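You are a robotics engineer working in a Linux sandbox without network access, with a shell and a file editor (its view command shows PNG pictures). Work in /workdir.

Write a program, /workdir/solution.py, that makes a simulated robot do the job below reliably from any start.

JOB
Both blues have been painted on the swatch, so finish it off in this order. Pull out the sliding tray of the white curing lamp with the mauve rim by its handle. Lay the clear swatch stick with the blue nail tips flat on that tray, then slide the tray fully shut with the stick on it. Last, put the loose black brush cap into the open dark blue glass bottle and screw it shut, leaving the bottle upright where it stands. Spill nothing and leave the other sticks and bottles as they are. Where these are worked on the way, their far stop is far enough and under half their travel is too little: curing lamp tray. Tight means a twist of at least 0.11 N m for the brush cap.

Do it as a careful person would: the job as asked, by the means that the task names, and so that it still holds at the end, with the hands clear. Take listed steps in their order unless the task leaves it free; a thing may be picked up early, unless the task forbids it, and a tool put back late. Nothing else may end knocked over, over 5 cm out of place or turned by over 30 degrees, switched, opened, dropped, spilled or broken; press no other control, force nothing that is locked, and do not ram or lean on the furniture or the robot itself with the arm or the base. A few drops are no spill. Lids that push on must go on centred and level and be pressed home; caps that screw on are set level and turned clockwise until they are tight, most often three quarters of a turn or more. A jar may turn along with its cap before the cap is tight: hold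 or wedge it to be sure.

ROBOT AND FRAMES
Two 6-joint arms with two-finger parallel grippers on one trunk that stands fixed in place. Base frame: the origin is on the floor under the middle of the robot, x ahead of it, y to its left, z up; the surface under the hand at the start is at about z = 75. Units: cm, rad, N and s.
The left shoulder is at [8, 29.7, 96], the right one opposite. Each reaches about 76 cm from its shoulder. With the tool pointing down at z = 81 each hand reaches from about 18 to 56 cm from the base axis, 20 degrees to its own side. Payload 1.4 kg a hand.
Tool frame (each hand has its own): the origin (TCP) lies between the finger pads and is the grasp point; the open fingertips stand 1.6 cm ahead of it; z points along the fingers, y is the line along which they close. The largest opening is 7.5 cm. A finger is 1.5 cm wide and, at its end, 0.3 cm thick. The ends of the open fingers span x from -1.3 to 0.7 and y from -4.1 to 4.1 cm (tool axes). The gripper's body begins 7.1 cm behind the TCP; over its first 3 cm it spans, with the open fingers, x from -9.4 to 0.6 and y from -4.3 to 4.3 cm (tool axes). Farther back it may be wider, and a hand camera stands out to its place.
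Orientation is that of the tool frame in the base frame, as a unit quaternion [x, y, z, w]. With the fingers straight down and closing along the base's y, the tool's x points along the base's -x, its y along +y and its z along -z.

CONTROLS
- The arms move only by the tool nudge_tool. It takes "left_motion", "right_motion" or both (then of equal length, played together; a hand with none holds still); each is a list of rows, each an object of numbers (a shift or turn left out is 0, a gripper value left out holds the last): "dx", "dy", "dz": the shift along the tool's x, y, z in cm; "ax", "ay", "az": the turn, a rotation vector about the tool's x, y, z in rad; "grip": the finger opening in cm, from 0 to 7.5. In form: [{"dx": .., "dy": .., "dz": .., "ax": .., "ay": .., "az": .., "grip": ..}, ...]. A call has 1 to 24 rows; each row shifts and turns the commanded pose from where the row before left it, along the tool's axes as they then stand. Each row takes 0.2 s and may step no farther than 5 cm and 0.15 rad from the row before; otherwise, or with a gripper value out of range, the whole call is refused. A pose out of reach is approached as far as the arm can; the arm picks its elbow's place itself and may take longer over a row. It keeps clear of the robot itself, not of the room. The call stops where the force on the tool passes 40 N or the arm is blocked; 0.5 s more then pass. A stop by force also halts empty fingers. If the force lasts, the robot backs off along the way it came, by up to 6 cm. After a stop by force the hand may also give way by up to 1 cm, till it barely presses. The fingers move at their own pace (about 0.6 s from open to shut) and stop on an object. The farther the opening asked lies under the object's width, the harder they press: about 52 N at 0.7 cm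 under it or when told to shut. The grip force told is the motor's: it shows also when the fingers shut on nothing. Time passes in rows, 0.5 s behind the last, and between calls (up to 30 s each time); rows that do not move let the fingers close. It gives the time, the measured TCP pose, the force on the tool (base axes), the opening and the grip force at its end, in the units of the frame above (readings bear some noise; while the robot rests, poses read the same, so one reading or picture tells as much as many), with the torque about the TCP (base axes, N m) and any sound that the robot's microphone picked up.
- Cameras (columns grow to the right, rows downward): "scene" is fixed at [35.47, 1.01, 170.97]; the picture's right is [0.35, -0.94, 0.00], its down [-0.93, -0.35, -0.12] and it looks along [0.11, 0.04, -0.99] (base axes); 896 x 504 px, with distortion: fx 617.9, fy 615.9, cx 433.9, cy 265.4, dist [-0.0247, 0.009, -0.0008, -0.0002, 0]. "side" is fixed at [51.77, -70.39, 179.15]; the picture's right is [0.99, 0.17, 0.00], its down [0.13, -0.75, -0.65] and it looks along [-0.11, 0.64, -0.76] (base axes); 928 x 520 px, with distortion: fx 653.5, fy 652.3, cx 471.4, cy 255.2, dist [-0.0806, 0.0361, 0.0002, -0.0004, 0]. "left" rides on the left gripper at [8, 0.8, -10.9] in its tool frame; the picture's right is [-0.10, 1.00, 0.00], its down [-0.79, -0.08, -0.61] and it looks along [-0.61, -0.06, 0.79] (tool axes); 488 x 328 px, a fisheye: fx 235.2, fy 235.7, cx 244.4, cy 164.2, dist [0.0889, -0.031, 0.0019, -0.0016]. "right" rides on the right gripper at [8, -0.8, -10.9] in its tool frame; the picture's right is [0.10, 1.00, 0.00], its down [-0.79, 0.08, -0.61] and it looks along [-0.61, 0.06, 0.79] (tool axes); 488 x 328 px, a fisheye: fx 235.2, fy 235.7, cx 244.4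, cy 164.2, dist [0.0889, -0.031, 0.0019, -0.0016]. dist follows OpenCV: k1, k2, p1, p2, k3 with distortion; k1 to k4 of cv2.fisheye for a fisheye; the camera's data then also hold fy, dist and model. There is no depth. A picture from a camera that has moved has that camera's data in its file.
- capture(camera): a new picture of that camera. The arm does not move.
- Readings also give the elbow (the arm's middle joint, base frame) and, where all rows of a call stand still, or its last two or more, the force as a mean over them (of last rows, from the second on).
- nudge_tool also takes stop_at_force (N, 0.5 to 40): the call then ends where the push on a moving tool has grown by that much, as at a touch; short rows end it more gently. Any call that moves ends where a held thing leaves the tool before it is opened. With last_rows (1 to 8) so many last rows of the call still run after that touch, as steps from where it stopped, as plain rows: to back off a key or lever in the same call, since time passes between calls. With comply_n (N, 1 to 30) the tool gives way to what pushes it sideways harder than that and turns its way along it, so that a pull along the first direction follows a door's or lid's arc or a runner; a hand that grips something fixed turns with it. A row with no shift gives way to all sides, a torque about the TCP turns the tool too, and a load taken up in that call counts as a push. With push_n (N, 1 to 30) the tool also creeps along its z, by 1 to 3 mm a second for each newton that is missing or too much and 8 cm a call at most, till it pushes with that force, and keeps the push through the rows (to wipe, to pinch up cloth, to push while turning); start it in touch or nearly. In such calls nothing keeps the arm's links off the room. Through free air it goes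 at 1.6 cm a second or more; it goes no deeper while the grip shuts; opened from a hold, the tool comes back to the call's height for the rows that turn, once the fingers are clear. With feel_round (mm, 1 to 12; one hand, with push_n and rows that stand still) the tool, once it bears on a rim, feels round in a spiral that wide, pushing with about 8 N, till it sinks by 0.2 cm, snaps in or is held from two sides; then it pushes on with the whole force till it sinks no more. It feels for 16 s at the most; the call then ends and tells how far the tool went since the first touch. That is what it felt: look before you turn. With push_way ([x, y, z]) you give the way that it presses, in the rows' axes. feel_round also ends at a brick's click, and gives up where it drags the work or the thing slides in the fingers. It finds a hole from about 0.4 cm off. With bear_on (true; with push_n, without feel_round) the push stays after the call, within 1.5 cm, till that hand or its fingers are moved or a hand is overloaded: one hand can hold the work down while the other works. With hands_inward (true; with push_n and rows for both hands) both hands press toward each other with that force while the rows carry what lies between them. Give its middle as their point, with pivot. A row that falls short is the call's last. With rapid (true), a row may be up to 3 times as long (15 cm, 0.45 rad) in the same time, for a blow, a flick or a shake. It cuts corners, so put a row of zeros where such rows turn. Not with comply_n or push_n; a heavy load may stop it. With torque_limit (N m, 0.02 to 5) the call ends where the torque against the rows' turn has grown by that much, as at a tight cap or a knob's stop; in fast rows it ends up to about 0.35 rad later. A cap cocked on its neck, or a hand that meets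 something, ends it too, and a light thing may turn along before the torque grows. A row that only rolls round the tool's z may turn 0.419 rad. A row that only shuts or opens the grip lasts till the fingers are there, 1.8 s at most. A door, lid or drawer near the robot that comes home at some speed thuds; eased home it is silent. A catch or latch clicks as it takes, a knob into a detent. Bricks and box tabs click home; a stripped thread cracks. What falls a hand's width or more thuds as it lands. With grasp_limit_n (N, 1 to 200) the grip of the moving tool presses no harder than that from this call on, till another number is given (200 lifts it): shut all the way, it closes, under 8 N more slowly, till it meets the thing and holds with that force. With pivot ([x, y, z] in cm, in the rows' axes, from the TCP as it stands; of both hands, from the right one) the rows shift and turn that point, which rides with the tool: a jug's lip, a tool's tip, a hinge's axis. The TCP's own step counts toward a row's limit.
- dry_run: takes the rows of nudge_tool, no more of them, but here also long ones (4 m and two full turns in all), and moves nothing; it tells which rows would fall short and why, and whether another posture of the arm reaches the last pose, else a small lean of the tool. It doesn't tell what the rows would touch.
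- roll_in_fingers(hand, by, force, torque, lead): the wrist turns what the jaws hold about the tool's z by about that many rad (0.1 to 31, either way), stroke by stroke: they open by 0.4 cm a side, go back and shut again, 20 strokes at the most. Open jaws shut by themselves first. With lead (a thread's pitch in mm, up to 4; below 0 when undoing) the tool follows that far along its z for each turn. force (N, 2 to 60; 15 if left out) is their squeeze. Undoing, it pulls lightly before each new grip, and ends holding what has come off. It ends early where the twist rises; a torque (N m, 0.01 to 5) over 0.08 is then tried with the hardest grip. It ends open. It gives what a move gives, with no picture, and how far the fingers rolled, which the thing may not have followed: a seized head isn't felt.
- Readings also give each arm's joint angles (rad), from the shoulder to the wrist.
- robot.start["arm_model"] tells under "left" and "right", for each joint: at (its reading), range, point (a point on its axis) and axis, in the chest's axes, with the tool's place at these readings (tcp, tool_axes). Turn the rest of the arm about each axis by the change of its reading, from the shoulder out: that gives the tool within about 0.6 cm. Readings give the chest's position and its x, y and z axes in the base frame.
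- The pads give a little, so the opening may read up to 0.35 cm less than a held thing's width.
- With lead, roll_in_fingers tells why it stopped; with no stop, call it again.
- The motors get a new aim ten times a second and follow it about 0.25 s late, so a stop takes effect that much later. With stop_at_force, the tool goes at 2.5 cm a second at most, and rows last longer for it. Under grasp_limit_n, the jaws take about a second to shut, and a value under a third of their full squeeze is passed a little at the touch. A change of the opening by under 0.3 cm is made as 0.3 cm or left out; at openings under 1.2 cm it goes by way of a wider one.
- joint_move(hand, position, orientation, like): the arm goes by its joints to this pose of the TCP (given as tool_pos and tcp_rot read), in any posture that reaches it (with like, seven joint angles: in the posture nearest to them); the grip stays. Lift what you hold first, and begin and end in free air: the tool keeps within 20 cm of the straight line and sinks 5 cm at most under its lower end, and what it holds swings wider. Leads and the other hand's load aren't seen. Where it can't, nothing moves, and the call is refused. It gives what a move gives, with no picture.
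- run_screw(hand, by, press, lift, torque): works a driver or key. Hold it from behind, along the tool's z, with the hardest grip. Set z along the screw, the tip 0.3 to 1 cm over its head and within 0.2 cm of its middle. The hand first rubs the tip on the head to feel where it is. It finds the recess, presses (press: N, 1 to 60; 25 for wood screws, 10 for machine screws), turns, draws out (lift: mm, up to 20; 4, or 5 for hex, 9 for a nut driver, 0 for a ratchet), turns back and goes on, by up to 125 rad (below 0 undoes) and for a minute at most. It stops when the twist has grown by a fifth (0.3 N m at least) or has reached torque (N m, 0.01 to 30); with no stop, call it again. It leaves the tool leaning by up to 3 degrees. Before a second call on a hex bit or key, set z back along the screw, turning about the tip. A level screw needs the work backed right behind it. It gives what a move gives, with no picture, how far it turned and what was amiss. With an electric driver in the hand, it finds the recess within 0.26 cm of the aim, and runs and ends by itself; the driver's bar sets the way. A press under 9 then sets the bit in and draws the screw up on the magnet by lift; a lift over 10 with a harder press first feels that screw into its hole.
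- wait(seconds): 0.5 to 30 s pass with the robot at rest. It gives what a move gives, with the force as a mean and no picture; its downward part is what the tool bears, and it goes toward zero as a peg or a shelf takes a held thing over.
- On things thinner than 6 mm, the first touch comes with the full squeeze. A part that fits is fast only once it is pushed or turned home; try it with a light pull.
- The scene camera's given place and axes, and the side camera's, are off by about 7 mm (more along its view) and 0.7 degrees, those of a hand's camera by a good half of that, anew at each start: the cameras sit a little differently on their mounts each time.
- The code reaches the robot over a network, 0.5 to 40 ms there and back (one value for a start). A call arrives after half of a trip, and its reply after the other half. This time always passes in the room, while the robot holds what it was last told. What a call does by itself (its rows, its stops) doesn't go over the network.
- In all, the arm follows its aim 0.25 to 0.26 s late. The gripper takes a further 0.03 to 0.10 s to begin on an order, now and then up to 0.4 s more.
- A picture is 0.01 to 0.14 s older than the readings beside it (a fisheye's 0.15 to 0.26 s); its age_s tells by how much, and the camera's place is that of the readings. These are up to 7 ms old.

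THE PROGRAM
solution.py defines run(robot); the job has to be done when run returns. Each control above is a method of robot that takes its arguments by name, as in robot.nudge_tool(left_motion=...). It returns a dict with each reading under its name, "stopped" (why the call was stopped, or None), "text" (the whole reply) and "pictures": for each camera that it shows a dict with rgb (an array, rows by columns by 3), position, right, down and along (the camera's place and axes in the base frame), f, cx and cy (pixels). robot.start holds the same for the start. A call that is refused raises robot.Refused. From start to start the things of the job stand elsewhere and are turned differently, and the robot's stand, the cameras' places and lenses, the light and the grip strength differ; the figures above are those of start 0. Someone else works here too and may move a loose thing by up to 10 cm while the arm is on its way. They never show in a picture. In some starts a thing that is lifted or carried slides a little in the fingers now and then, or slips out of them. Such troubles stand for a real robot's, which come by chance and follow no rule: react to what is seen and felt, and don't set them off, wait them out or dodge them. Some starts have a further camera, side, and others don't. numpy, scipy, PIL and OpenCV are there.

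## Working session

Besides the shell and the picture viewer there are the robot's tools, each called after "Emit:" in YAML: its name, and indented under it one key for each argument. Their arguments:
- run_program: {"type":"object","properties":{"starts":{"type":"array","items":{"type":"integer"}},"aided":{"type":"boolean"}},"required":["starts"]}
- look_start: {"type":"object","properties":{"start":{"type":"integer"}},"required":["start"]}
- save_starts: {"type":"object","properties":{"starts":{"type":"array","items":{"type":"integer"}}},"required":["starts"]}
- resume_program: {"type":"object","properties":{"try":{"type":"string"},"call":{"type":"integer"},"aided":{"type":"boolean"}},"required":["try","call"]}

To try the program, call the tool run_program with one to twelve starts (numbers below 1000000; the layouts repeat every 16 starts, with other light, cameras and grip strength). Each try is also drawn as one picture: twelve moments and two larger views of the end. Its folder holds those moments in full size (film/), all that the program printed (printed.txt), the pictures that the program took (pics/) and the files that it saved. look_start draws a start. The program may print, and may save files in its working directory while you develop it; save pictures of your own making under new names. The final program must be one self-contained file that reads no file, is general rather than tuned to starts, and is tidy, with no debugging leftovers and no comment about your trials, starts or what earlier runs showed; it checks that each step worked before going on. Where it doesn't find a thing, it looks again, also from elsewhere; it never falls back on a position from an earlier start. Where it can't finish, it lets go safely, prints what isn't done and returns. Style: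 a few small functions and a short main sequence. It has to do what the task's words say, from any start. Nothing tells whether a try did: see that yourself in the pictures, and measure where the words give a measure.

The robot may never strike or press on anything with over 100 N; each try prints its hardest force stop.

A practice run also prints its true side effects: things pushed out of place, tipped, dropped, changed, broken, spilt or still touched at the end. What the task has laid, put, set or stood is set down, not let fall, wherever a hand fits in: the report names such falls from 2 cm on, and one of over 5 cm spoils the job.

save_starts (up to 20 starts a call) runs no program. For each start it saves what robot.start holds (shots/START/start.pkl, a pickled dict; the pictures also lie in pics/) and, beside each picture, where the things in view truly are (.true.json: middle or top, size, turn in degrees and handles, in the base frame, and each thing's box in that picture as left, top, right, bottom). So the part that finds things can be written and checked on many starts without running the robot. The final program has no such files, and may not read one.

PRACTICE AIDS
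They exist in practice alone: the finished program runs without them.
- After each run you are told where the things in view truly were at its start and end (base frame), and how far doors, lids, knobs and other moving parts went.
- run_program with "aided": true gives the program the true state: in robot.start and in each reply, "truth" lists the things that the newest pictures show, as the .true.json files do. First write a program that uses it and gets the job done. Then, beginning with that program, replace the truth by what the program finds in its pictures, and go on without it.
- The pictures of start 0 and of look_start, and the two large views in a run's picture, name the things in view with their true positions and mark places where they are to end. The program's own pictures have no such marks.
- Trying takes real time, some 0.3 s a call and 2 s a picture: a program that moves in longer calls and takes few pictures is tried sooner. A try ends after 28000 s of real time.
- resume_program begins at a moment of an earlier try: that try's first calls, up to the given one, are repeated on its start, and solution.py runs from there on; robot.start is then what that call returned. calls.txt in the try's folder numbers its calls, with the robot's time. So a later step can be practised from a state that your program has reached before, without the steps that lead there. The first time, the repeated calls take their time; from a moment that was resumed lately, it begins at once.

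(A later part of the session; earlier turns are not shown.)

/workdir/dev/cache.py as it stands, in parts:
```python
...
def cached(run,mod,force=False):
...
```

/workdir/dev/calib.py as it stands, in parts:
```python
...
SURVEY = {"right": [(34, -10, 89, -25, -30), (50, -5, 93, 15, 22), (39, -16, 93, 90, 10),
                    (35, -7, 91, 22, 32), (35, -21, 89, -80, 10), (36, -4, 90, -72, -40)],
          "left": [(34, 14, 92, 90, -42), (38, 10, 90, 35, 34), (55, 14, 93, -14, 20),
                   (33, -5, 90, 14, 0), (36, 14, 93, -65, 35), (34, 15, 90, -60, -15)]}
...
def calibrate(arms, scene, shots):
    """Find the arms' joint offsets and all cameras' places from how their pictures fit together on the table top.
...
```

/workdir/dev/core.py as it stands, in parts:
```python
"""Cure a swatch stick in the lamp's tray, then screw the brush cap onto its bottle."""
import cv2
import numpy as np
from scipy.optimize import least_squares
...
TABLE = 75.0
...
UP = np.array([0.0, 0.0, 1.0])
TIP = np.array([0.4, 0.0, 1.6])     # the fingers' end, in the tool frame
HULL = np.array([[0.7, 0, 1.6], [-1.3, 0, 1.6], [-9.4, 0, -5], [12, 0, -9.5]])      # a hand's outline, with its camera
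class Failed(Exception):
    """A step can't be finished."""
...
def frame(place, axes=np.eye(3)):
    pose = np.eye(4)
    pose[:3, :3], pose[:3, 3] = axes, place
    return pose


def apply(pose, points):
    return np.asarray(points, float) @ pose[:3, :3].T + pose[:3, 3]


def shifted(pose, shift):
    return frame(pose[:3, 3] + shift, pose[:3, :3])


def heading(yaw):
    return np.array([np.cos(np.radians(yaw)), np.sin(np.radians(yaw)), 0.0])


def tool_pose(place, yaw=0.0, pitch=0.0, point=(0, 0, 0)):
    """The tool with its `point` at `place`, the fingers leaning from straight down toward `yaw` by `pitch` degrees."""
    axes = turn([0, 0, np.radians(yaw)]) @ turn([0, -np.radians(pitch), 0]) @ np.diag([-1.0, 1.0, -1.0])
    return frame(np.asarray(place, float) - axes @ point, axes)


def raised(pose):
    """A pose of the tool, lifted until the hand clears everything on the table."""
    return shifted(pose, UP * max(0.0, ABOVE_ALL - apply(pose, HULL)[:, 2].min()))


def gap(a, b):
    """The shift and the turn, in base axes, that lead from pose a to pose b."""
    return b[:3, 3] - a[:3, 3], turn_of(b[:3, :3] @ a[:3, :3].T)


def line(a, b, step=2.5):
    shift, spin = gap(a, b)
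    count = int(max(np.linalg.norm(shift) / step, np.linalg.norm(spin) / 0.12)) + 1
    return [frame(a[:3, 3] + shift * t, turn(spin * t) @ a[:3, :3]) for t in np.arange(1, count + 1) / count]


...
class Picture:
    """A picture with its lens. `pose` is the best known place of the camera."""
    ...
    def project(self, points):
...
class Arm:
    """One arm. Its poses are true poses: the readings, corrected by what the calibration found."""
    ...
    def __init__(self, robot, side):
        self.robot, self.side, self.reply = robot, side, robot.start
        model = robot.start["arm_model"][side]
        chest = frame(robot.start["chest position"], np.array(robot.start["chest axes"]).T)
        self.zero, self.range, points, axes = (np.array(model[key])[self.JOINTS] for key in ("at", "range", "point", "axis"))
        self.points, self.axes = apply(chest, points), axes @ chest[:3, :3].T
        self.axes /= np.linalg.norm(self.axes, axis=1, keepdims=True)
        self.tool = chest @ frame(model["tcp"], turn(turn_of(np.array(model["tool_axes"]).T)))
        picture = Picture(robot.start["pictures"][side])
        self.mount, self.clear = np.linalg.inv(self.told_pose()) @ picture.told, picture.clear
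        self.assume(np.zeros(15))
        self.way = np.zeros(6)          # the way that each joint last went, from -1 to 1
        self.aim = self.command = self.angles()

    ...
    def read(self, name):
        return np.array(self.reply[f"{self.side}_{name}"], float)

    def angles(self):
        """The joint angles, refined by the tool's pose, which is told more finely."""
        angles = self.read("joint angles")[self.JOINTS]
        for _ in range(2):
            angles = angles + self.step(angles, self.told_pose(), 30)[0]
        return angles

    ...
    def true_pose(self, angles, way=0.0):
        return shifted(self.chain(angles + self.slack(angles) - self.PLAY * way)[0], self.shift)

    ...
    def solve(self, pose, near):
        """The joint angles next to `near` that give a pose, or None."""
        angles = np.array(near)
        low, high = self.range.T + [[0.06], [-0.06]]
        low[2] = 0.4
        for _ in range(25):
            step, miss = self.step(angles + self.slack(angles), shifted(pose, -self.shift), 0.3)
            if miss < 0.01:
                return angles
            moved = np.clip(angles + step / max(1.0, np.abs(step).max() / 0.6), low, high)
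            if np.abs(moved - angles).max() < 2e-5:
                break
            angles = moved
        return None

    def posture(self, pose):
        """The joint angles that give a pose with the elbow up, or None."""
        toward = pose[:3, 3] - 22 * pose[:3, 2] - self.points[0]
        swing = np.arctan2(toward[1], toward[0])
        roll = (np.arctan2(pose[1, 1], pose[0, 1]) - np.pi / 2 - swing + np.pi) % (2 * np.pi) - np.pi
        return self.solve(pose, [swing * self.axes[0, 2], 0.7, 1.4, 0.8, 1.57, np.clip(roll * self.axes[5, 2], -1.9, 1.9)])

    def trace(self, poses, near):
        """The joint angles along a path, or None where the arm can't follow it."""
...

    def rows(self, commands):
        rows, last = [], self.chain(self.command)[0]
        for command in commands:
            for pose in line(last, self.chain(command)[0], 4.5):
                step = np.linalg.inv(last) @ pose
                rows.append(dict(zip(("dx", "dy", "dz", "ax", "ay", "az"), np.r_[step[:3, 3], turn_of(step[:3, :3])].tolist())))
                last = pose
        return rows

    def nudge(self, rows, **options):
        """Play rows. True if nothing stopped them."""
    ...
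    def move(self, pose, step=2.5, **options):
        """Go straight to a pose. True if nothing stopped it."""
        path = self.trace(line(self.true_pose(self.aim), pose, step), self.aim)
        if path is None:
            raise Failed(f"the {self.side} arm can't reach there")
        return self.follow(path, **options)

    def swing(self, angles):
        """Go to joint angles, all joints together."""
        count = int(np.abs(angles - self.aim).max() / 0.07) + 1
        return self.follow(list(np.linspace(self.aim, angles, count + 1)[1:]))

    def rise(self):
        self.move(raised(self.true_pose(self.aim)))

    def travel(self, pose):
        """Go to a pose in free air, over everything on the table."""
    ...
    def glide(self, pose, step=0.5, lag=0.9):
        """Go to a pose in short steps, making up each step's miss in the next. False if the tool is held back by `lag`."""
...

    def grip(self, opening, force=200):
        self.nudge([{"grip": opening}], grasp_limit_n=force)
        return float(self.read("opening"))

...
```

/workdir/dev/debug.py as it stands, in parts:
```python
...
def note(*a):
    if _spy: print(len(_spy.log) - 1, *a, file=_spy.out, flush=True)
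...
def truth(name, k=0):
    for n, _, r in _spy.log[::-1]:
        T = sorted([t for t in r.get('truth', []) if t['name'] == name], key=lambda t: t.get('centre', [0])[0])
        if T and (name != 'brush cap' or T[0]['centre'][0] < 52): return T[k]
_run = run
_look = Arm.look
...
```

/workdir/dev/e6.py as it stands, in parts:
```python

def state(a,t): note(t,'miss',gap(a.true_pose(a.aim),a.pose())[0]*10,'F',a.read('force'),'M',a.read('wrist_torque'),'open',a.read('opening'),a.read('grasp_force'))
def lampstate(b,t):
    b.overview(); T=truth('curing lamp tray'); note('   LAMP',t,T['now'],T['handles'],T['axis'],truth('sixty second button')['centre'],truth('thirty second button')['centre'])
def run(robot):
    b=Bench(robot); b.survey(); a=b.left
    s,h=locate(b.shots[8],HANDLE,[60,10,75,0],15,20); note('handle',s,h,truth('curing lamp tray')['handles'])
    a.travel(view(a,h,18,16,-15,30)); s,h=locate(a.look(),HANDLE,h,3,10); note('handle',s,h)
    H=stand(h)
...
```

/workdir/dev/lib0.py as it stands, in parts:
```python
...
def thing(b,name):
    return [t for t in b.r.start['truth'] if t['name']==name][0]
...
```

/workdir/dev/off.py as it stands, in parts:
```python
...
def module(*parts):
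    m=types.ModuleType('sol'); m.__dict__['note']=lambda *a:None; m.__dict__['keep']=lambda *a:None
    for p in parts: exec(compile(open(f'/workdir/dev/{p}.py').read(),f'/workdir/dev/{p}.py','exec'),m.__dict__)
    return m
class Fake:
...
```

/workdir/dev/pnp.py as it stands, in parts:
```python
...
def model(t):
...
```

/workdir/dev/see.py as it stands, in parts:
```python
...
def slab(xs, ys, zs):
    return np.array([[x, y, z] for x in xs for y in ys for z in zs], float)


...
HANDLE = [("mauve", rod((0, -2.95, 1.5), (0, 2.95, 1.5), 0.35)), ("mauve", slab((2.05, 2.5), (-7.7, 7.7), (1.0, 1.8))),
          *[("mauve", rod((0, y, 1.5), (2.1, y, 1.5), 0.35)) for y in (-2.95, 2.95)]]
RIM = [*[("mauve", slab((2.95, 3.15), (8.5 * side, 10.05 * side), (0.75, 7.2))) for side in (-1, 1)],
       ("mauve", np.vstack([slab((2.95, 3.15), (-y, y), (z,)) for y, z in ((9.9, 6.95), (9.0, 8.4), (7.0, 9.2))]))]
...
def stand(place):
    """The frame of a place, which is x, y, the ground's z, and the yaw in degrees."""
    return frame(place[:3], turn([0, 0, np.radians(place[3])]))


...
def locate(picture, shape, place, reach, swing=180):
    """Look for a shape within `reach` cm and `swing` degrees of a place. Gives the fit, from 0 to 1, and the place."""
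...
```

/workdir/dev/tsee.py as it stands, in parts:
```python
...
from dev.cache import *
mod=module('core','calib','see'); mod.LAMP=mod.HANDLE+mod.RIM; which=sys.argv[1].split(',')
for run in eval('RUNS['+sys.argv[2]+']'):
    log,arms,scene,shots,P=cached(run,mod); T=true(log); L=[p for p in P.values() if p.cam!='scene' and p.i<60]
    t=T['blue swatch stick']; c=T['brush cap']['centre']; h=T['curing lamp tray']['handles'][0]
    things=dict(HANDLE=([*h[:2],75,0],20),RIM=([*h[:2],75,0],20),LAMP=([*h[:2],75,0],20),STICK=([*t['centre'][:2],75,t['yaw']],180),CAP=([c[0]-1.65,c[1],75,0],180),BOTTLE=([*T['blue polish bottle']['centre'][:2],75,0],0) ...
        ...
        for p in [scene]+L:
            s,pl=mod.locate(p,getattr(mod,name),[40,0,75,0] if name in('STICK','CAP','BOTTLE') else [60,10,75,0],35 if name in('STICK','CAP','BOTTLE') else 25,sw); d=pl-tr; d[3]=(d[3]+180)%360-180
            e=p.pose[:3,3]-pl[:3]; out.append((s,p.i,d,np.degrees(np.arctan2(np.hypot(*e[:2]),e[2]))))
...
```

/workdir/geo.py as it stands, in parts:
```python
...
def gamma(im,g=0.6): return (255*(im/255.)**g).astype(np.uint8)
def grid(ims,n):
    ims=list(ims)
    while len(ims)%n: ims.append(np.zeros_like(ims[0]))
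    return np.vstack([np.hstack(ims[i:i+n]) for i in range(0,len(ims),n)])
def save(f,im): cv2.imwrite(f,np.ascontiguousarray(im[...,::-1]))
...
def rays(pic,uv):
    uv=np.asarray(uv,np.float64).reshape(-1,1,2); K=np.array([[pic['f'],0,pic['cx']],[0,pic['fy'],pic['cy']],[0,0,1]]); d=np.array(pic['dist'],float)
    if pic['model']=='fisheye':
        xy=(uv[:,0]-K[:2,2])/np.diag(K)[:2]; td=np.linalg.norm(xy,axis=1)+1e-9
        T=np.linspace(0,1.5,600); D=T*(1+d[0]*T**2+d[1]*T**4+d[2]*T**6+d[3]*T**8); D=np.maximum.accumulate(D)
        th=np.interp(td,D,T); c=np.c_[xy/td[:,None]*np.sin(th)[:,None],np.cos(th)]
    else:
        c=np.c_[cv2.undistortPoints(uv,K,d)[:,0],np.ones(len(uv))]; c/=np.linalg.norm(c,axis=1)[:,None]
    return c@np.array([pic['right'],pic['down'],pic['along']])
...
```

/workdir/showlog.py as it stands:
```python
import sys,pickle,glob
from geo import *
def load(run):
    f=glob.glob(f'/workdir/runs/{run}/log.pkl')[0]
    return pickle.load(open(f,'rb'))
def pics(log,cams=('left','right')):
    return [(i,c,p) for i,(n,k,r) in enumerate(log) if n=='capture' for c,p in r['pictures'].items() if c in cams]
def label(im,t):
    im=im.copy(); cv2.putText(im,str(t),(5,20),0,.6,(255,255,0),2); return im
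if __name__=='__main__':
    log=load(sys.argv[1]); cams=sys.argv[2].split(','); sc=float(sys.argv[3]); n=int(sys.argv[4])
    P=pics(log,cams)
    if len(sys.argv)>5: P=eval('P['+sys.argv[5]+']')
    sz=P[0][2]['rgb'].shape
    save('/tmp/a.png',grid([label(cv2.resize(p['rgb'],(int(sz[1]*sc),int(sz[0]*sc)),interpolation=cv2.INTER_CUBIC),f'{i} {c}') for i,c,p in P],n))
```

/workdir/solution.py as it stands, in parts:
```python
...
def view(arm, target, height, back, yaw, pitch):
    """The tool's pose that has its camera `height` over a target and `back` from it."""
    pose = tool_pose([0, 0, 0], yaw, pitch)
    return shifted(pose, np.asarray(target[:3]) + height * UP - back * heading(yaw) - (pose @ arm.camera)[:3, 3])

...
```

View /tmp/a.png

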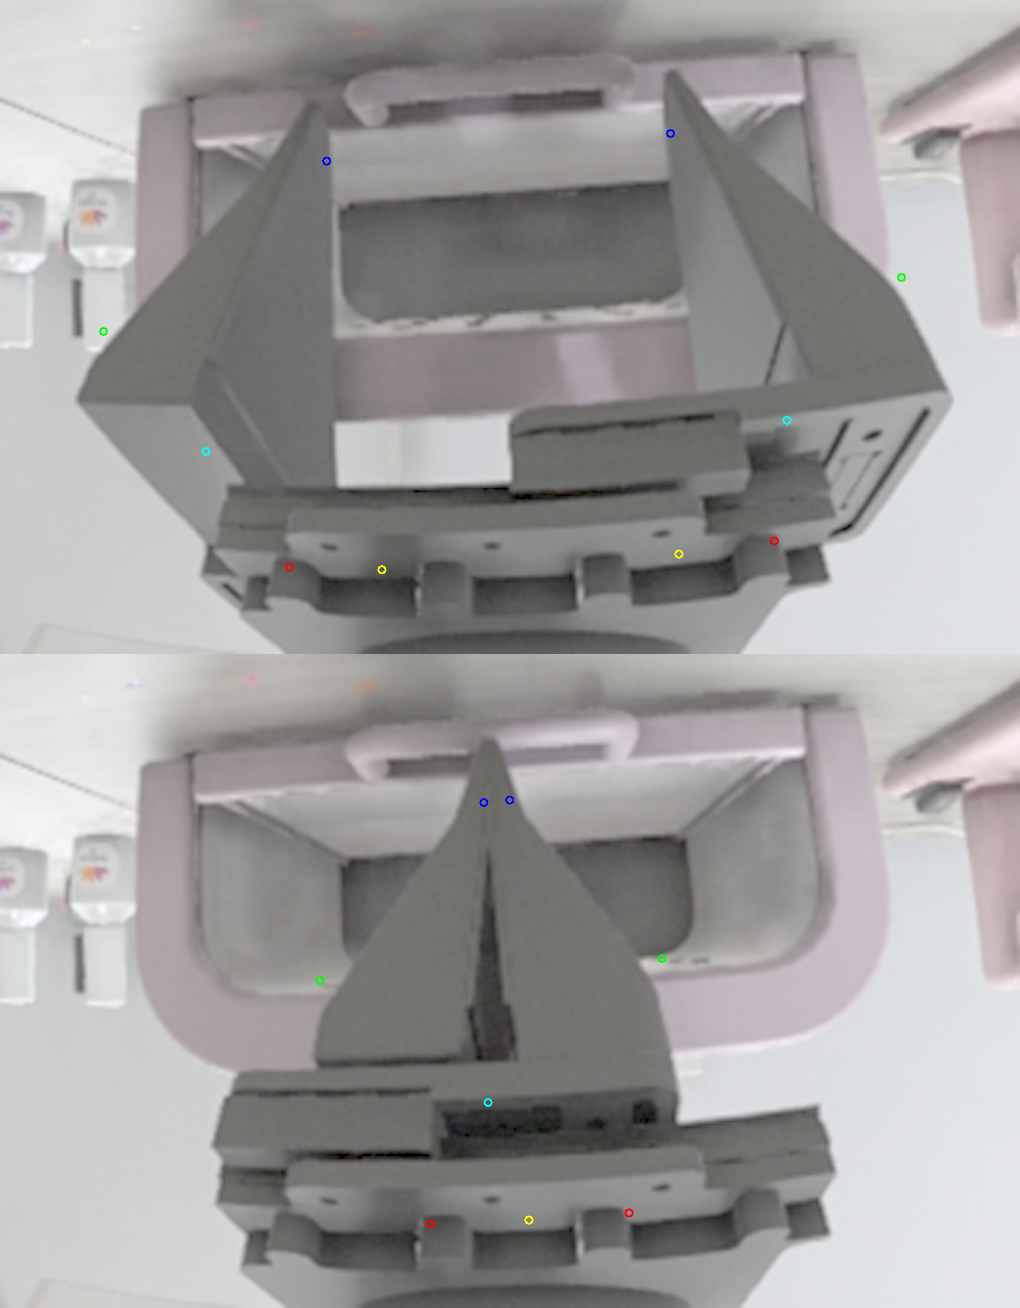

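View /workdir/runs/014_start11/film.png

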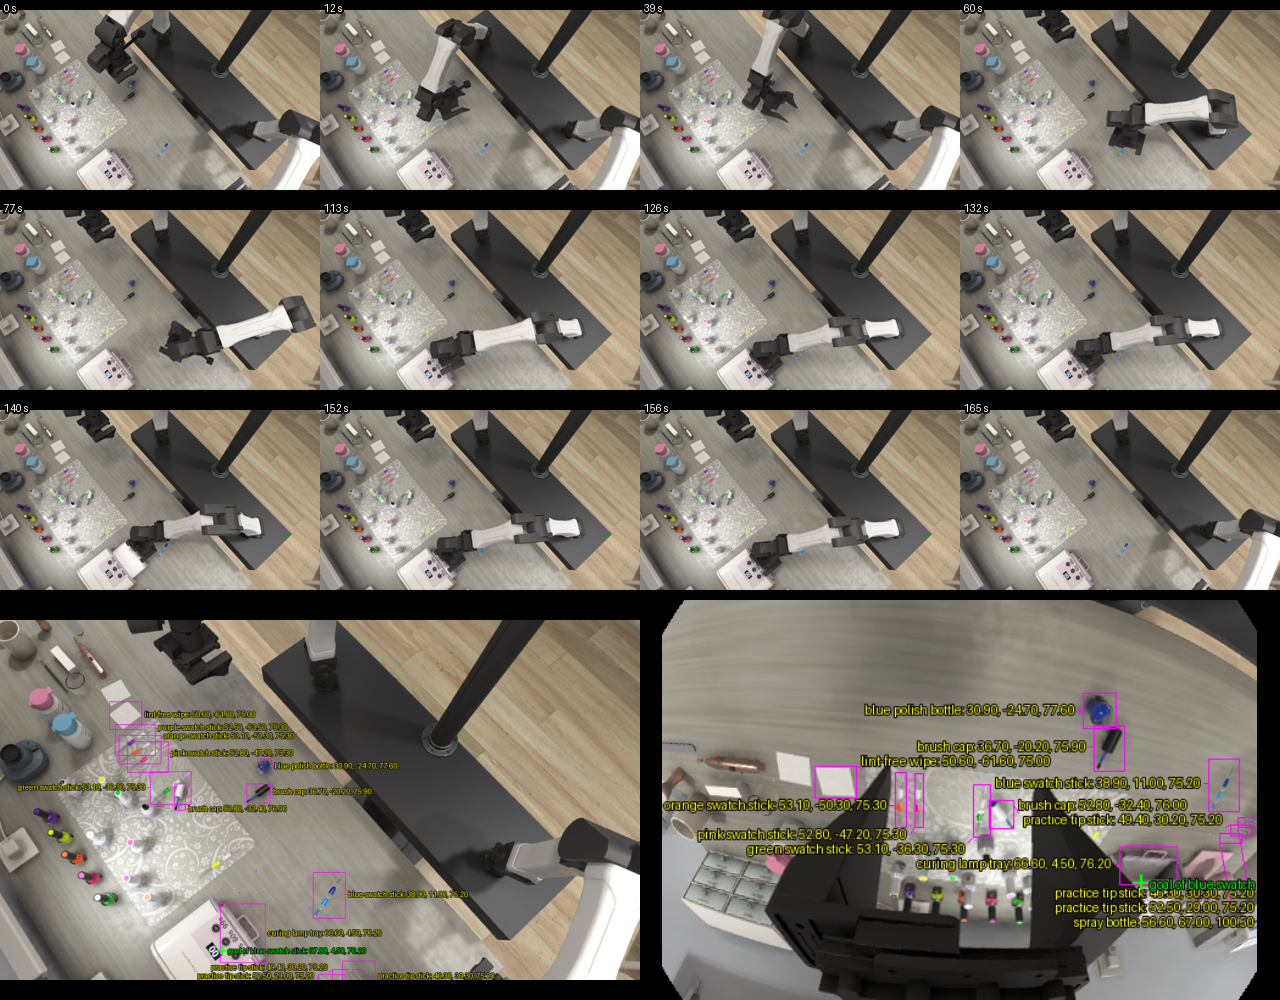

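```bash
cd /workdir; python3 - <<'E'
s=open('dev/core.py').read()
a=s.index('HULL = '); b=s.index('\n',a)+1
s=s[:a]+s[b:]
s=s.replace('''def raised(pose):''','''def hull(opening):
    """Points all over a hand and its camera, in the tool frame."""
    end, root = opening / 2 + 0.3, opening / 2 + 2.5
    edges = [((0.4, end, 1.6), (0.3, root, -5)), ((-1.3, end, 1.6), (-8.5, root, -5)), ((0.3, root, -5), (0.6, 4.3, -10)),
             ((-9.4, 4.3, -7), (-9.4, 4.3, -12)), ((0.6, 1, -12), (12, 2.5, -9.5)), ((12, 2.5, -9.5), (12, 2.5, -14))]
    return np.vstack([np.linspace(*edge, 12) * [1, side, 1] for edge in edges for side in (-1, 0, 1)])


def raised(pose):''').replace("apply(pose, HULL)","apply(pose, hull(7.5))")
s=s.replace('''def line(a, b, step=2.5):''','''def route(poses, step=2.5):
    return [pose for a, b in zip(poses, poses[1:]) for pose in line(a, b, step)]


def line(a, b, step=2.5):''')
s=s.replace('''    def rows(self''','''    def reaches(self, poses):
        """Whether the arm can go through poses with room to spare in every joint."""
        start = self.posture(poses[0])
        path = None if start is None else self.trace(route(poses), start)
        return bool(path) and np.all((path > self.low + 0.08) & (path < self.high - 0.08)) and np.min(path, axis=0)[2] > 0.65

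    def rows(self''')
s=s.replace('''        low, high = self.range.T + [[0.06], [-0.06]]
        low[2] = 0.4
''','').replace("0.6), low, high)","0.6), self.low, self.high)")
s=s.replace('''self.zero, self.range, points, axes = (np.array(model[key])[self.JOINTS] for key in ("at", "range", "point", "axis"))
''','''self.zero, limits, points, axes = (np.array(model[key])[self.JOINTS] for key in ("at", "range", "point", "axis"))
        self.low, self.high = limits[:, 0] + [0.06, 0.06, 0.37, 0.06, 0.06, 0.06], limits[:, 1] - 0.06
''')
s=s.replace('''    def grip(self''','''    def press(self, force, **options):
        """Bear straight down on what lies under the hand."""
        self.nudge([{"dz": 0.0}] * 2, push_n=force, push_way=(-self.pose()[2, :3]).tolist(), **options)
        self.aim = self.command = self.angles()

    def grip(self''')
open('dev/core.py','w').write(s)

s=open('dev/see.py').read()
s=s.replace('''GLINT = ''','''LAMP = HANDLE + RIM
GLINT = ''')
open('dev/see.py','w').write(s)
E
cat > dev/bench.py <<'E'


# ---------------------------------------------------------------- the bench

Thing = namedtuple("Thing", "name shape swing least ends width")
LAMP = Thing("lamp", HANDLE_SHAPE + RIM_SHAPE, 30, 0.7, None, None)
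BOTTLE = Thing("bottle", BOTTLE_SHAPE, 0, 0.7, None, None)
STICK = Thing("swatch stick", STICK_SHAPE, 180, 0.6, (-6.3, 6.3), 1.2)
CAP = Thing("brush cap", CAP_SHAPE, 180, 0.68, (-1.85, 5.1), 1.85)
PULL, BED = 12.0, 1.2       # how far the tray is pulled out, and the height of its bed over the table


class Bench:
    """The two arms, the fixed camera, and the places of the lamp and the bottle, which the hands keep clear of."""

    def __init__(self, robot):
        self.robot = robot
        self.arms = self.right, self.left = Arm(robot, "right"), Arm(robot, "left")
        self.scene = self.lamp = self.bottle = None
        self.pulled = 0.0

    def park(self):
        for arm in self.arms:
            arm.park()

    def overview(self):
        self.park()
        picture = Picture(self.robot.capture(camera="scene")["pictures"]["scene"])
        picture.pose = self.scene.pose if self.scene else picture.told
        return picture

    def tour(self):
        pictures = []
        for arm in self.arms:
            for *place, yaw, pitch in SURVEY[arm.side]:
                arm.swing(arm.posture(tool_pose(place, yaw, pitch)))
                pictures.append(arm.look())
            arm.park()
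        return pictures

    def survey(self):
        self.scene, pictures = self.overview(), self.tour()
        if calibrate(self.arms, self.scene, pictures) < 0.5:
            raise Failed("the cameras' pictures don't fit together")
        self.lamp, self.bottle = (self.find(thing, [self.scene, *pictures]) for thing in (LAMP, BOTTLE))

    def find(self, thing, pictures=()):
        """Where a thing is: from the pictures at hand, else from the fixed camera, else from a tour of the hands."""
        for look in (lambda: pictures, lambda: [self.overview()], self.tour):
            fits = [locate(picture, thing.shape, [48, 3, TABLE, 0], 33, thing.swing) for picture in look()]
            score, place = max(fits, key=lambda fit: fit[0], default=(0, None))
            note('find', thing.name, score, place)
            if score > thing.least:
                return place
        raise Failed(f"the {thing.name} can't be found")

    def clear(self, points):
        """Whether points keep off the robot's base, the lamp with its tray and neighbours, and the bottle."""
        x, y, z = apply(np.linalg.inv(stand(self.lamp)), points).T
        side, off = abs(y), np.hypot(*(points[:, :2] - self.bottle[:2]).T)
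        base = (points[:, 0] < 19.5) & (z < 13)
        lamp = (x > np.where(side < 11.5, 2.6, -1)) & (z < 10) & ((side > 7.5) | (z > 6))
        tray = (x > -self.pulled - 1.5) & (side < 9) & (z < BED)
        return not np.any(base | lamp | tray | (z < -0.1) | (off < 2.15) & (z < 4.2) | (off < 1.3) & (z < 5.8))

    def free(self, arm, poses, points):
        """Whether an arm can take points that ride on its tool through poses."""
        return all(self.clear(apply(pose, points)) for pose in poses[:1] + route(poses, 1.5)) and arm.reaches(poses)
E
cat > dev/job1.py <<'E'


# ---------------------------------------------------------------- taking up and laying down

def view(arm, target, height, back, yaw, pitch):
    """The tool's pose that has its camera `height` over a target and `back` from it."""
    pose = tool_pose([0, 0, 0], yaw, pitch)
    return shifted(pose, target[:3] + height * UP - back * heading(yaw) - (pose @ arm.camera)[:3, 3])


def grasps(bench, arm, thing, place, pitches, flips=(0, 180)):
    """The free ways to take a lying thing by its sides, with the fingertips on the ground."""
    for pitch in pitches:
        for flip in flips:
            pose = tool_pose(place[:3] - 0.4 * heading(place[3] + flip), place[3] + flip, pitch, TIP)
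            if bench.free(arm, [raised(pose), pose], hull(thing.width + 1.6)):
                yield pose


def carries(bench, arm, thing, place, pitches, goals):
    """The free ways to carry a lying thing, low over the table, to one of the goals: each a list of the tool's poses."""
    for grasp in grasps(bench, arm, thing, place, pitches):
        hold = np.linalg.inv(stand(place)) @ grasp
        load = np.vstack([hull(thing.width + 1.6), apply(np.linalg.inv(hold), np.outer(np.linspace(*thing.ends, 9), [1, 0, 0]) + 0.2 * UP)])
        for goal in goals:
            end = stand(goal) @ hold
            lifts = [shifted(pose, (TABLE + 3 - ground) * UP) for pose, ground in ((grasp, place[2]), (end, goal[2]))]
            if bench.free(arm, [lifts[0], lifts[1], end, raised(end)], load):
                yield [grasp, *lifts, end]


def approach(bench, arm, thing, plan):
    """Bring a hand over a thing, until it sees the thing where `plan` had it. Gives the plan's poses, or None."""
    place = bench.find(thing)
    for _ in range(5):
        poses = plan(place)
        if poses is None:
            return None
        arm.grip(7.5)
        arm.travel(raised(poses[0]))
        score, seen = locate(arm.look(), thing.shape, place, 11)
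        note('approach', thing.name, score, seen, place)
        if score < thing.least:
            place = bench.find(thing)
        elif np.linalg.norm(seen[:2] - place[:2]) > 1.0 or heading(seen[3]) @ heading(place[3]) < 0.99:
            place = seen
        elif (better := plan(place := seen)) and np.linalg.norm(gap(better[0], poses[0])[1]) < 0.15:
            return better
    raise Failed(f"the {thing.name} doesn't show the same place twice")


def holds(arm, thing):
    return abs(arm.read("opening") - thing.width + 0.1) < 0.35


def take(arm, thing, grasp):
    """Set the fingertips on the ground beside a thing and close them on it. True if they hold it."""
    arm.grip(thing.width + 1.6)
    arm.move(shifted(grasp, 2.5 * UP))
    arm.glide(shifted(grasp, 0.5 * UP))
    arm.press(2)
    note('touch', apply(arm.pose(), TIP) - apply(grasp, TIP), arm.read('force'))
    arm.grip(0, 14)
    note('took', arm.read('opening'), arm.read('grasp_force'), apply(arm.pose(), TIP) - apply(grasp, TIP))
    return holds(arm, thing)


def let_go(arm, thing):
    arm.grip(thing.width + 1.6)
    arm.move(shifted(arm.true_pose(arm.aim), 3 * UP))
    arm.rise()


def carry(arm, thing, poses):
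    """Take a thing at the first pose and lay it down at the last. True if it stayed in the hand."""
    grasp, *lifts, end = poses
    done = take(arm, thing, grasp) and all(arm.move(pose, 1.2) for pose in lifts) and holds(arm, thing)
    if done:
        arm.glide(shifted(end, 0.4 * UP))
        arm.press(1)
        note('laid', apply(arm.pose(), TIP) - apply(end, TIP), arm.read('force'))
    let_go(arm, thing)
    return done


def make_room(bench, arm, thing, goals):
    """Move a thing from where it can't be taken the right way to a free spot."""
    plan = lambda place: next(carries(bench, arm, thing, place, (20, 5, -10, -22), goals), None)
    poses = approach(bench, arm, thing, plan)
    if poses is None:
        raise Failed(f"the hand can't get at the {thing.name}")
    carry(arm, thing, poses)


# ---------------------------------------------------------------- the tray and the stick

def by_lamp(bench, x, y, z, yaw):
    """A place given in the lamp's frame, whose origin lies on the table under the shut tray's handle."""
    return np.r_[apply(stand(bench.lamp), [x, y, z]), bench.lamp[3] + yaw]


def measure_tray(bench):
    """Look where the lamp stands and how far its tray is out. Gives the handle's place."""
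    arm = bench.left
    for back, yaw in ((16, -15), (19, 0), (18, -30)):
        arm.travel(view(arm, by_lamp(bench, -0.4 * bench.pulled, 0, 0, 0), 18, back, yaw, 30))
        picture = arm.look()
        rim_score, rim = locate(picture, RIM_SHAPE, bench.lamp, 6, 15)
        for out in (bench.pulled, 0, 4, 8, 12):
            score, handle = locate(picture, HANDLE_SHAPE, rim - np.r_[out * heading(rim[3]), 0], 2.5, 0)
            note('tray', rim_score, rim, score, handle)
            if min(rim_score, score) > 0.6:
                bench.lamp, bench.pulled = rim, (rim - handle)[:3] @ heading(rim[3])
                return handle
    raise Failed("the tray's handle can't be found")


def hold_lamp(bench):
    """Bear down on the lamp's top with the right hand, beside the buttons."""
    *spot, yaw = by_lamp(bench, 5.2, -6.7, 9.2, 45)
    arm, pose = bench.right, tool_pose(spot, yaw, 66, TIP)
    arm.grip(0, 10)
    arm.travel(shifted(pose, 3 * UP))
    arm.glide(shifted(pose, 0.6 * UP))
    arm.press(10, bear_on=True)
    note('hold', apply(arm.pose(), TIP) - spot, arm.read('force'))


def slide_tray(bench, handle, way):
    """Take the handle by its two ends and slide it `way` cm into the lamp, while the other hand holds the lamp."""
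    arm = bench.left

    def at(x, z=0.0):
        return tool_pose(apply(stand(handle), [x + 0.1, 0, z + 0.5]), handle[3], 39, TIP)

    arm.travel(at(-4.5, 1.5))
    arm.glide(at(-2), lag=2)
    arm.glide(at(0))
    note('handle', arm.grip(0, 40))
    if abs(arm.read("opening") - 6.5) < 0.4:
        hold_lamp(bench)
        arm.glide(at(way - 1.5 * np.sign(way)), 0.8, 2.5)
        lampstate(bench, 'most')
        arm.glide(at(way), 0.25, 1.2)
        lampstate(bench, 'all')
        bench.right.rise()
        bench.right.park()
        bench.right.grip(7.5)
    arm.grip(7.5)
    arm.move(shifted(arm.pose(), -2 * heading(handle[3]) + UP))


def move_tray(bench, out):
    """Slide the tray until it is seen to stand about `out` cm out."""
    for _ in range(4):
        handle = measure_tray(bench)
        if abs(bench.pulled - out) < (1.3 if out else 0.3):
            return
        slide_tray(bench, handle, bench.pulled - out + (0 if out else 0.5))
        bench.pulled = out
    raise Failed("the tray doesn't slide all the way")


def stick_plan(bench, place):
    goals = [by_lamp(bench, 9.3 - bench.pulled, 0, BED, yaw + flip) for yaw in (-50, -40, -60, -30) for flip in (0, 180)]
    return next(carries(bench, bench.left, STICK, place, (35,), goals), None)


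def shift_stick(bench):
    goals = [by_lamp(bench, x, 14, 0, yaw + flip) for yaw in (-60, -75, -90) for x in (-22, -19) for flip in (0, 180)]
    make_room(bench, bench.left, STICK, goals)


def open_tray(bench):
    """Pull the tray out, with the stick out of its way."""
    for _ in range(3):
        bench.pulled = PULL
        if bench.clear(apply(stand(bench.find(STICK)), slab(np.linspace(*STICK.ends, 9), (-1, 1), (0.2,))) ):
            break
        bench.pulled = 0.0
        shift_stick(bench)
    bench.pulled = 0.0
    move_tray(bench, PULL)


def lay_stick(bench):
    for _ in range(6):
        poses = approach(bench, bench.left, STICK, lambda place: stick_plan(bench, place))
        if poses is None:
            shift_stick(bench)
        elif carry(bench.left, STICK, poses):
            score, place = locate(bench.left.look(), STICK.shape, by_lamp(bench, 9.3 - bench.pulled, 0, BED, 0), 6)
            note('on bed', score, apply(np.linalg.inv(stand(bench.lamp)), place[:3]) + [bench.pulled, 0, 0], place[3])
            return
    raise Failed("the stick doesn't get onto the tray")
E
python3 - <<'E'
import re
s=open('/workdir/dev/see.py').read()
s=s.replace('LAMP = HANDLE + RIM\n','')
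for n in('HANDLE','RIM','STICK','CAP','BOTTLE'): s=s.replace(n+' = ',n+'_SHAPE = ')
open('/workdir/dev/see.py','w').write(s)
s=open('/workdir/dev/core.py').read()
s=s.replace('import cv2\n','from collections import namedtuple\n\nimport cv2\n')
open('/workdir/dev/core.py','w').write(s)
s=open('/workdir/dev/tsee.py').read()
s=s.replace("mod.LAMP=mod.HANDLE+mod.RIM","mod.LAMP_SHAPE=mod.HANDLE_SHAPE+mod.RIM_SHAPE").replace("getattr(mod,name)","getattr(mod,name+'_SHAPE')")
open('/workdir/dev/tsee.py','w').write(s)
s=open('/workdir/dev/debug.py').read()
s=s.replace('_run = run','''def lampstate(b,t):
    r=b.robot.capture(camera='scene')
    if 'truth' in r:
        try: T=truth('curing lamp tray'); note('   LAMP',t,T['now'],T['handles'],T['axis'])
        except Exception: note('   LAMP unseen')
_run = run''')
open('/workdir/dev/debug.py','w').write(s)
E
cat > dev/layouts.py <<'E'
import sys,time; sys.path.insert(0,'/workdir')
from dev.off import *
from showlog import load
LAY=[(61.8,14.5,45.8,19.4,-151,46.3,1.4),(61.8,4.5,30.8,6.5,-102,32,-10.4),(61.8,9.5,32.1,6.1,-165,43.3,-6.2),(61.8,14.5,35.1,25.3,-42,39.4,-16.6),(61.8,9.5,34,10.5,149,31.8,-7.5),(61.8,4.5,28.2,13.2,93,31.5,-14.3),(61.8,14.5,35.9,24.7,13,39.3,-1.8),(61.8,9.5,38.2,20.4,-88,36.6,-9.5),(56.8,9.5,25.8,4,-41,32.8,-10.2),(56.8,9.5,23.9,11.5,34,35.9,-10.5),(61.8,4.5,47,8.5,-5,38.9,-9.5),(56.8,4.5,38.9,11,16,30.9,-24.7),(61.8,9.5,46.4,11.6,104,35.9,-4.1),(61.8,9.5,44.6,18.4,121,37.5,-18.3),(61.8,9.5,27.3,14.4,125,40.8,-3.5),(56.8,9.5,39.5,5.4,152,42.4,-20.7)]
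start=load('014_start0')[0][2]
def bench(mod,k):
    b=mod.Bench(Fake(start)); hx,hy,sx,sy,syaw,bx,by=LAY[k]
    b.lamp=np.array([hx-.3,hy,75,0]); b.bottle=np.array([bx,by,75,0])
    return b,np.array([sx,sy,75,syaw]),np.array([hx-21.75,hy-24.7,75,0])
def yp(T): return '%.0f/%.0f'%(np.degrees(np.arctan2(-T[0,1],T[1,1])),np.degrees(np.arctan2(-T[2,0],-T[2,2])))
E
cat > /tmp/v.py <<'E'
from dev.layouts import *
mod=module('core','calib','see','bench','job1'); globals().update({k:v for k,v in mod.__dict__.items() if k[0]!='_'})
for k in range(16):
    b,stick,cap=bench(mod,k); b.pulled=12; t0=time.time(); L=b.left
    out=[k,'free' if b.clear(apply(stand(stick),slab(np.linspace(-6.3,6.3,9),(-1,1),(.2,)))) else 'INWAY']
    p=stick_plan(b,stick); out.append(p and (yp(p[0]),yp(p[-1])))
    if out[1]=='INWAY': b.pulled=0
    goals = [by_lamp(b, x, 14, 0, yaw + flip) for yaw in (-60, -75, -90) for x in (-22, -19) for flip in (0, 180)]
    p=next(carries(b,L,STICK,stick,(20,5,-10,-22),goals),None); out.append(p and (yp(p[0]),yp(p[-1]),p[-1][:2,3]))
    b.pulled=12; out.append([stick_plan(b,g) is not None for g in goals[:12:2]])
    *spot,yaw=by_lamp(b,5.2,-6.7,9.2,45); T=tool_pose(spot,yaw,66,TIP); q=b.right.posture(T); q2=b.right.posture(raised(T)); out.append(q is not None and q2 is not None and (q[2].round(2),q2[2].round(2)))
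    out.append([[L.posture(view(L,by_lamp(b,-.4*pu,0,0,0),18,back,yaw,30)) is not None for back,yaw in((16,-15),(19,0),(18,-30))] for pu in(0,12)]==[[True]*3]*2)
    print(*out,'%.1fs'%(time.time()-t0))
E
python3 /tmp/v.py 2>&1 | sed 's/np.float64//g'
```

```text
0 INWAY ('29/35', '-50/35') ('29/20', '-60/20', array([39.21, 28.99])) [True, True, True, True, True, True] ((0.92), (0.76)) True 0.2s
1 free ('-102/35', '-50/35') ('-102/20', '-60/20', array([39.21, 18.99])) [True, True, True, True, True, True] ((1.28), (1.17)) True 0.2s
2 free None None [True, True, True, True, True, True] ((1.14), (1.01)) True 0.2s
3 free None ('-42/20', '-60/20', array([39.21, 28.99])) [True, True, True, True, True, True] ((0.92), (0.76)) True 0.2s
4 free None ('-31/5', '-60/5', array([39.43, 23.62])) [True, True, True, True, True, True] ((1.14), (1.01)) True 0.2s
5 free ('-87/35', '-50/35') ('-87/20', '-60/20', array([39.21, 18.99])) [True, True, True, True, True, True] ((1.28), (1.17)) True 0.2s
6 free None ('13/5', '-60/5', array([39.43, 28.62])) [True, True, True, True, True, True] ((0.92), (0.76)) True 0.2s
7 free ('-88/35', '-50/35') ('-88/20', '-60/20', array([39.21, 23.99])) [True, True, True, True, True, True] ((1.14), (1.01)) True 0.2s
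8 free None None [True, True, True, True, True, True] ((1.48), (1.38)) True 0.2s
9 INWAY None None [True, True, True, True, True, True] ((1.48), (1.38)) True 0.2s
10 INWAY None ('-5/20', '-60/20', array([39.21, 18.99])) [True, True, True, True, True, True] ((1.28), (1.17)) True 0.2s
11 INWAY ('16/35', '-50/35') ('16/20', '-60/20', array([34.21, 18.99])) [True, True, True, True, True, True] ((1.61), (1.51)) True 0.2s
12 INWAY None ('-76/20', '-60/20', array([39.21, 23.99])) [True, True, True, True, True, True] ((1.14), (1.01)) True 0.2s
13 INWAY ('-59/35', '-50/35') ('-59/20', '-60/20', array([39.21, 23.99])) [True, True, True, True, True, True] ((1.14), (1.01)) True 0.2s
14 free None None [True, True, True, True, True, True] ((1.14), (1.01)) True 0.2s
15 INWAY ('-28/35', '-50/35') ('-28/20', '-60/20', array([34.21, 23.99])) [True, True, True, True, True, True] ((1.48), (1.38)) True 0.2s
```

```bash
cd /workdir; cat > /tmp/v.py <<'E'
from dev.cache import *
mod=module('core','calib'); log,arms,scene,shots,P=cached('013_start0',mod); side=mod.Picture(log[0][2]['pictures']['side'])
ims=[]
for p in [side,scene,shots[0],shots[5],shots[6],shots[9]]:
    im=gamma(p.rgb,.6).copy()
    for x,z,c in((13,89,(255,0,0)),(16,89,(0,255,0)),(13,85,(0,0,255)),(16,85,(255,255,0)),(20,75,(255,0,255))):
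        cv2.polylines(im,[np.int32(p.project(np.array([[x,y,z] for y in range(-40,41,2)],float)))],False,c,1,cv2.LINE_AA)
    ims.append(cv2.resize(im,(800,480)))
save('/tmp/a.png',grid(ims,2))
E
python3 /tmp/v.py
```

```text
(no output)
```

View /tmp/a.png

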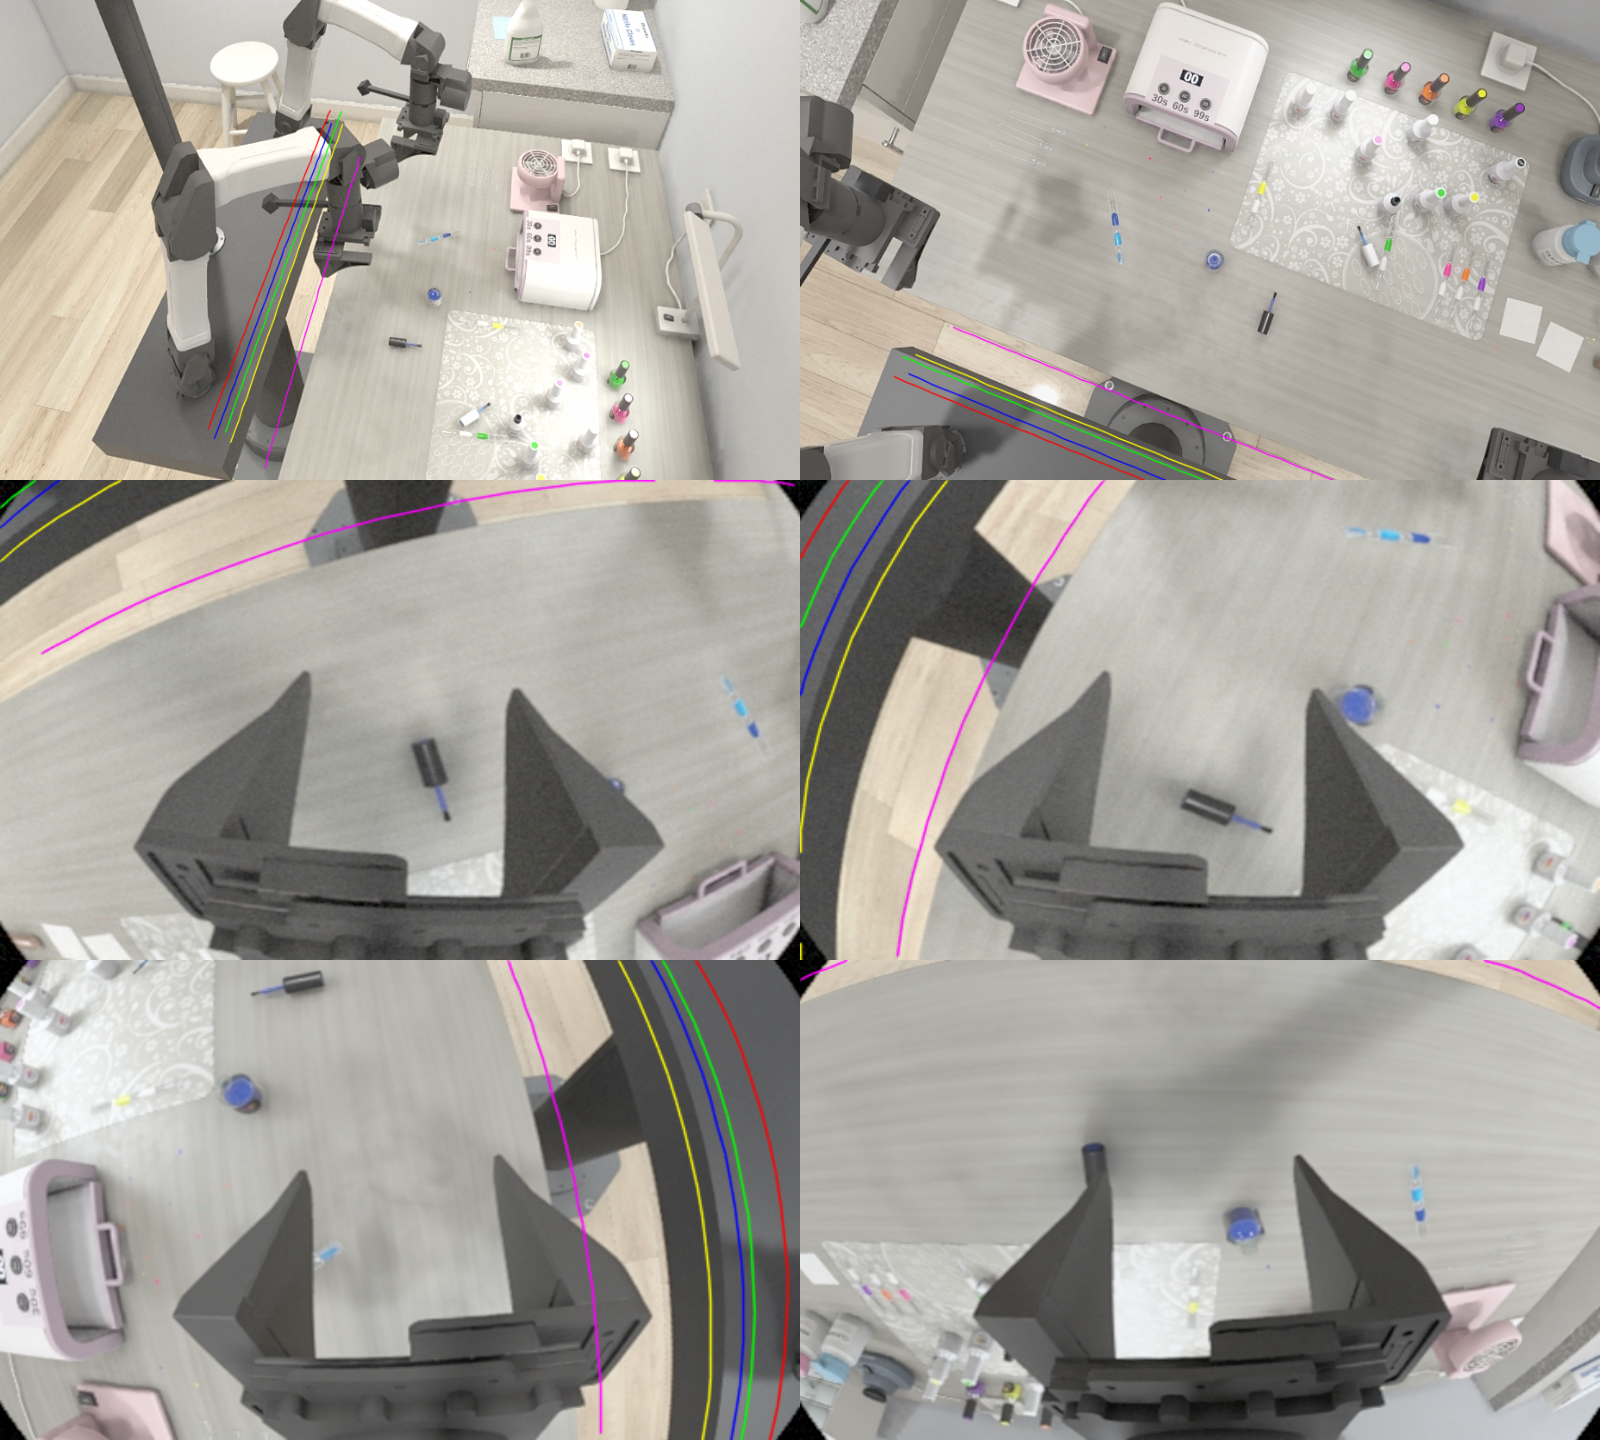

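```bash
cd /workdir; sed -i 's/base = (points\[:, 0\] < 19.5) \& (z < 13)/base = (points[:, 0] < 18.7) \& (z > 1.5) \& (z < 17)/' dev/bench.py; cat > /tmp/v.py <<'E'
from dev.layouts import *
mod=module('core','calib','see','bench','job1'); globals().update({k:v for k,v in mod.__dict__.items() if k[0]!='_'})
for k in (2,8,9,14):
    b,stick,cap=bench(mod,k)
    for a in b.arms:
      for flip in(0,180):
        out=[]
        for pitch in(20,10,5,0,-5,-10,-15,-22,-30):
            T=tool_pose(stick[:3],stick[3]+flip,pitch,TIP); q=a.posture(T); q2=a.posture(raised(T))
            out.append('%d:%s%s'%(pitch,'c' if b.clear(apply(T,hull(2.8))) else '-','---' if q is None or q2 is None else '%.2f(%d)'%(min(m:=np.minimum(np.minimum(q-a.low,a.high-q),np.minimum(q2-a.low,a.high-q2))),m.argmin())))
        if any('(' in o for o in out): print(k,a.side,(stick[3]+flip+180)%360-180,*out)
E
python3 /tmp/v.py 2>&1 | sed 's/np.float64//g'
```

```text
2 right 15.0 20:-0.64(3) 10:-0.41(3) 5:c0.28(3) 0:c0.14(3) -5:---- -10:---- -15:---- -22:---- -30:----
2 left -165.0 20:c--- 10:c--- 5:c--- 0:c--- -5:-0.03(5) -10:-0.07(5) -15:-0.10(5) -22:-0.16(5) -30:-0.21(5)
2 left 15.0 20:-0.69(3) 10:-0.57(3) 5:c0.51(3) 0:c0.44(3) -5:-0.37(3) -10:-0.30(3) -15:-0.22(3) -22:-0.10(3) -30:----
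8 right -41.0 20:-0.18(5) 10:-0.28(5) 5:-0.32(5) 0:-0.36(5) -5:-0.40(5) -10:-0.44(5) -15:-0.47(3) -22:-0.47(3) -30:-0.46(3)
8 right 139.0 20:-0.47(3) 10:-0.44(3) 5:-0.42(3) 0:-0.40(3) -5:-0.36(3) -10:-0.33(3) -15:-0.28(3) -22:-0.21(3) -30:-0.13(3)
8 left -41.0 20:-0.71(2) 10:-0.68(3) 5:-0.57(3) 0:-0.46(3) -5:-0.34(3) -10:-0.23(3) -15:-0.11(3) -22:---- -30:----
9 right 34.0 20:-0.66(3) 10:-0.40(3) 5:-0.25(3) 0:-0.08(3) -5:---- -10:---- -15:---- -22:---- -30:----
9 left 34.0 20:-0.55(5) 10:-0.59(3) 5:-0.58(3) 0:-0.57(3) -5:-0.54(3) -10:-0.51(3) -15:-0.48(3) -22:-0.43(3) -30:-0.36(3)
9 left -146.0 20:-0.17(5) 10:-0.31(5) 5:-0.38(5) 0:-0.44(5) -5:-0.50(5) -10:-0.56(5) -15:-0.58(3) -22:-0.57(3) -30:-0.54(3)
14 right 125.0 20:c0.34(3) 10:c0.14(3) 5:---- 0:---- -5:---- -10:---- -15:---- -22:---- -30:----
14 right -55.0 20:---- 10:---- 5:---- 0:-0.01(5) -5:-0.03(5) -10:-0.06(5) -15:-0.09(5) -22:-0.12(5) -30:-0.14(5)
14 left -55.0 20:-0.45(2) 10:-0.63(2) 5:-0.63(3) 0:-0.54(3) -5:-0.45(3) -10:-0.36(3) -15:-0.26(3) -22:-0.13(3) -30:----
```

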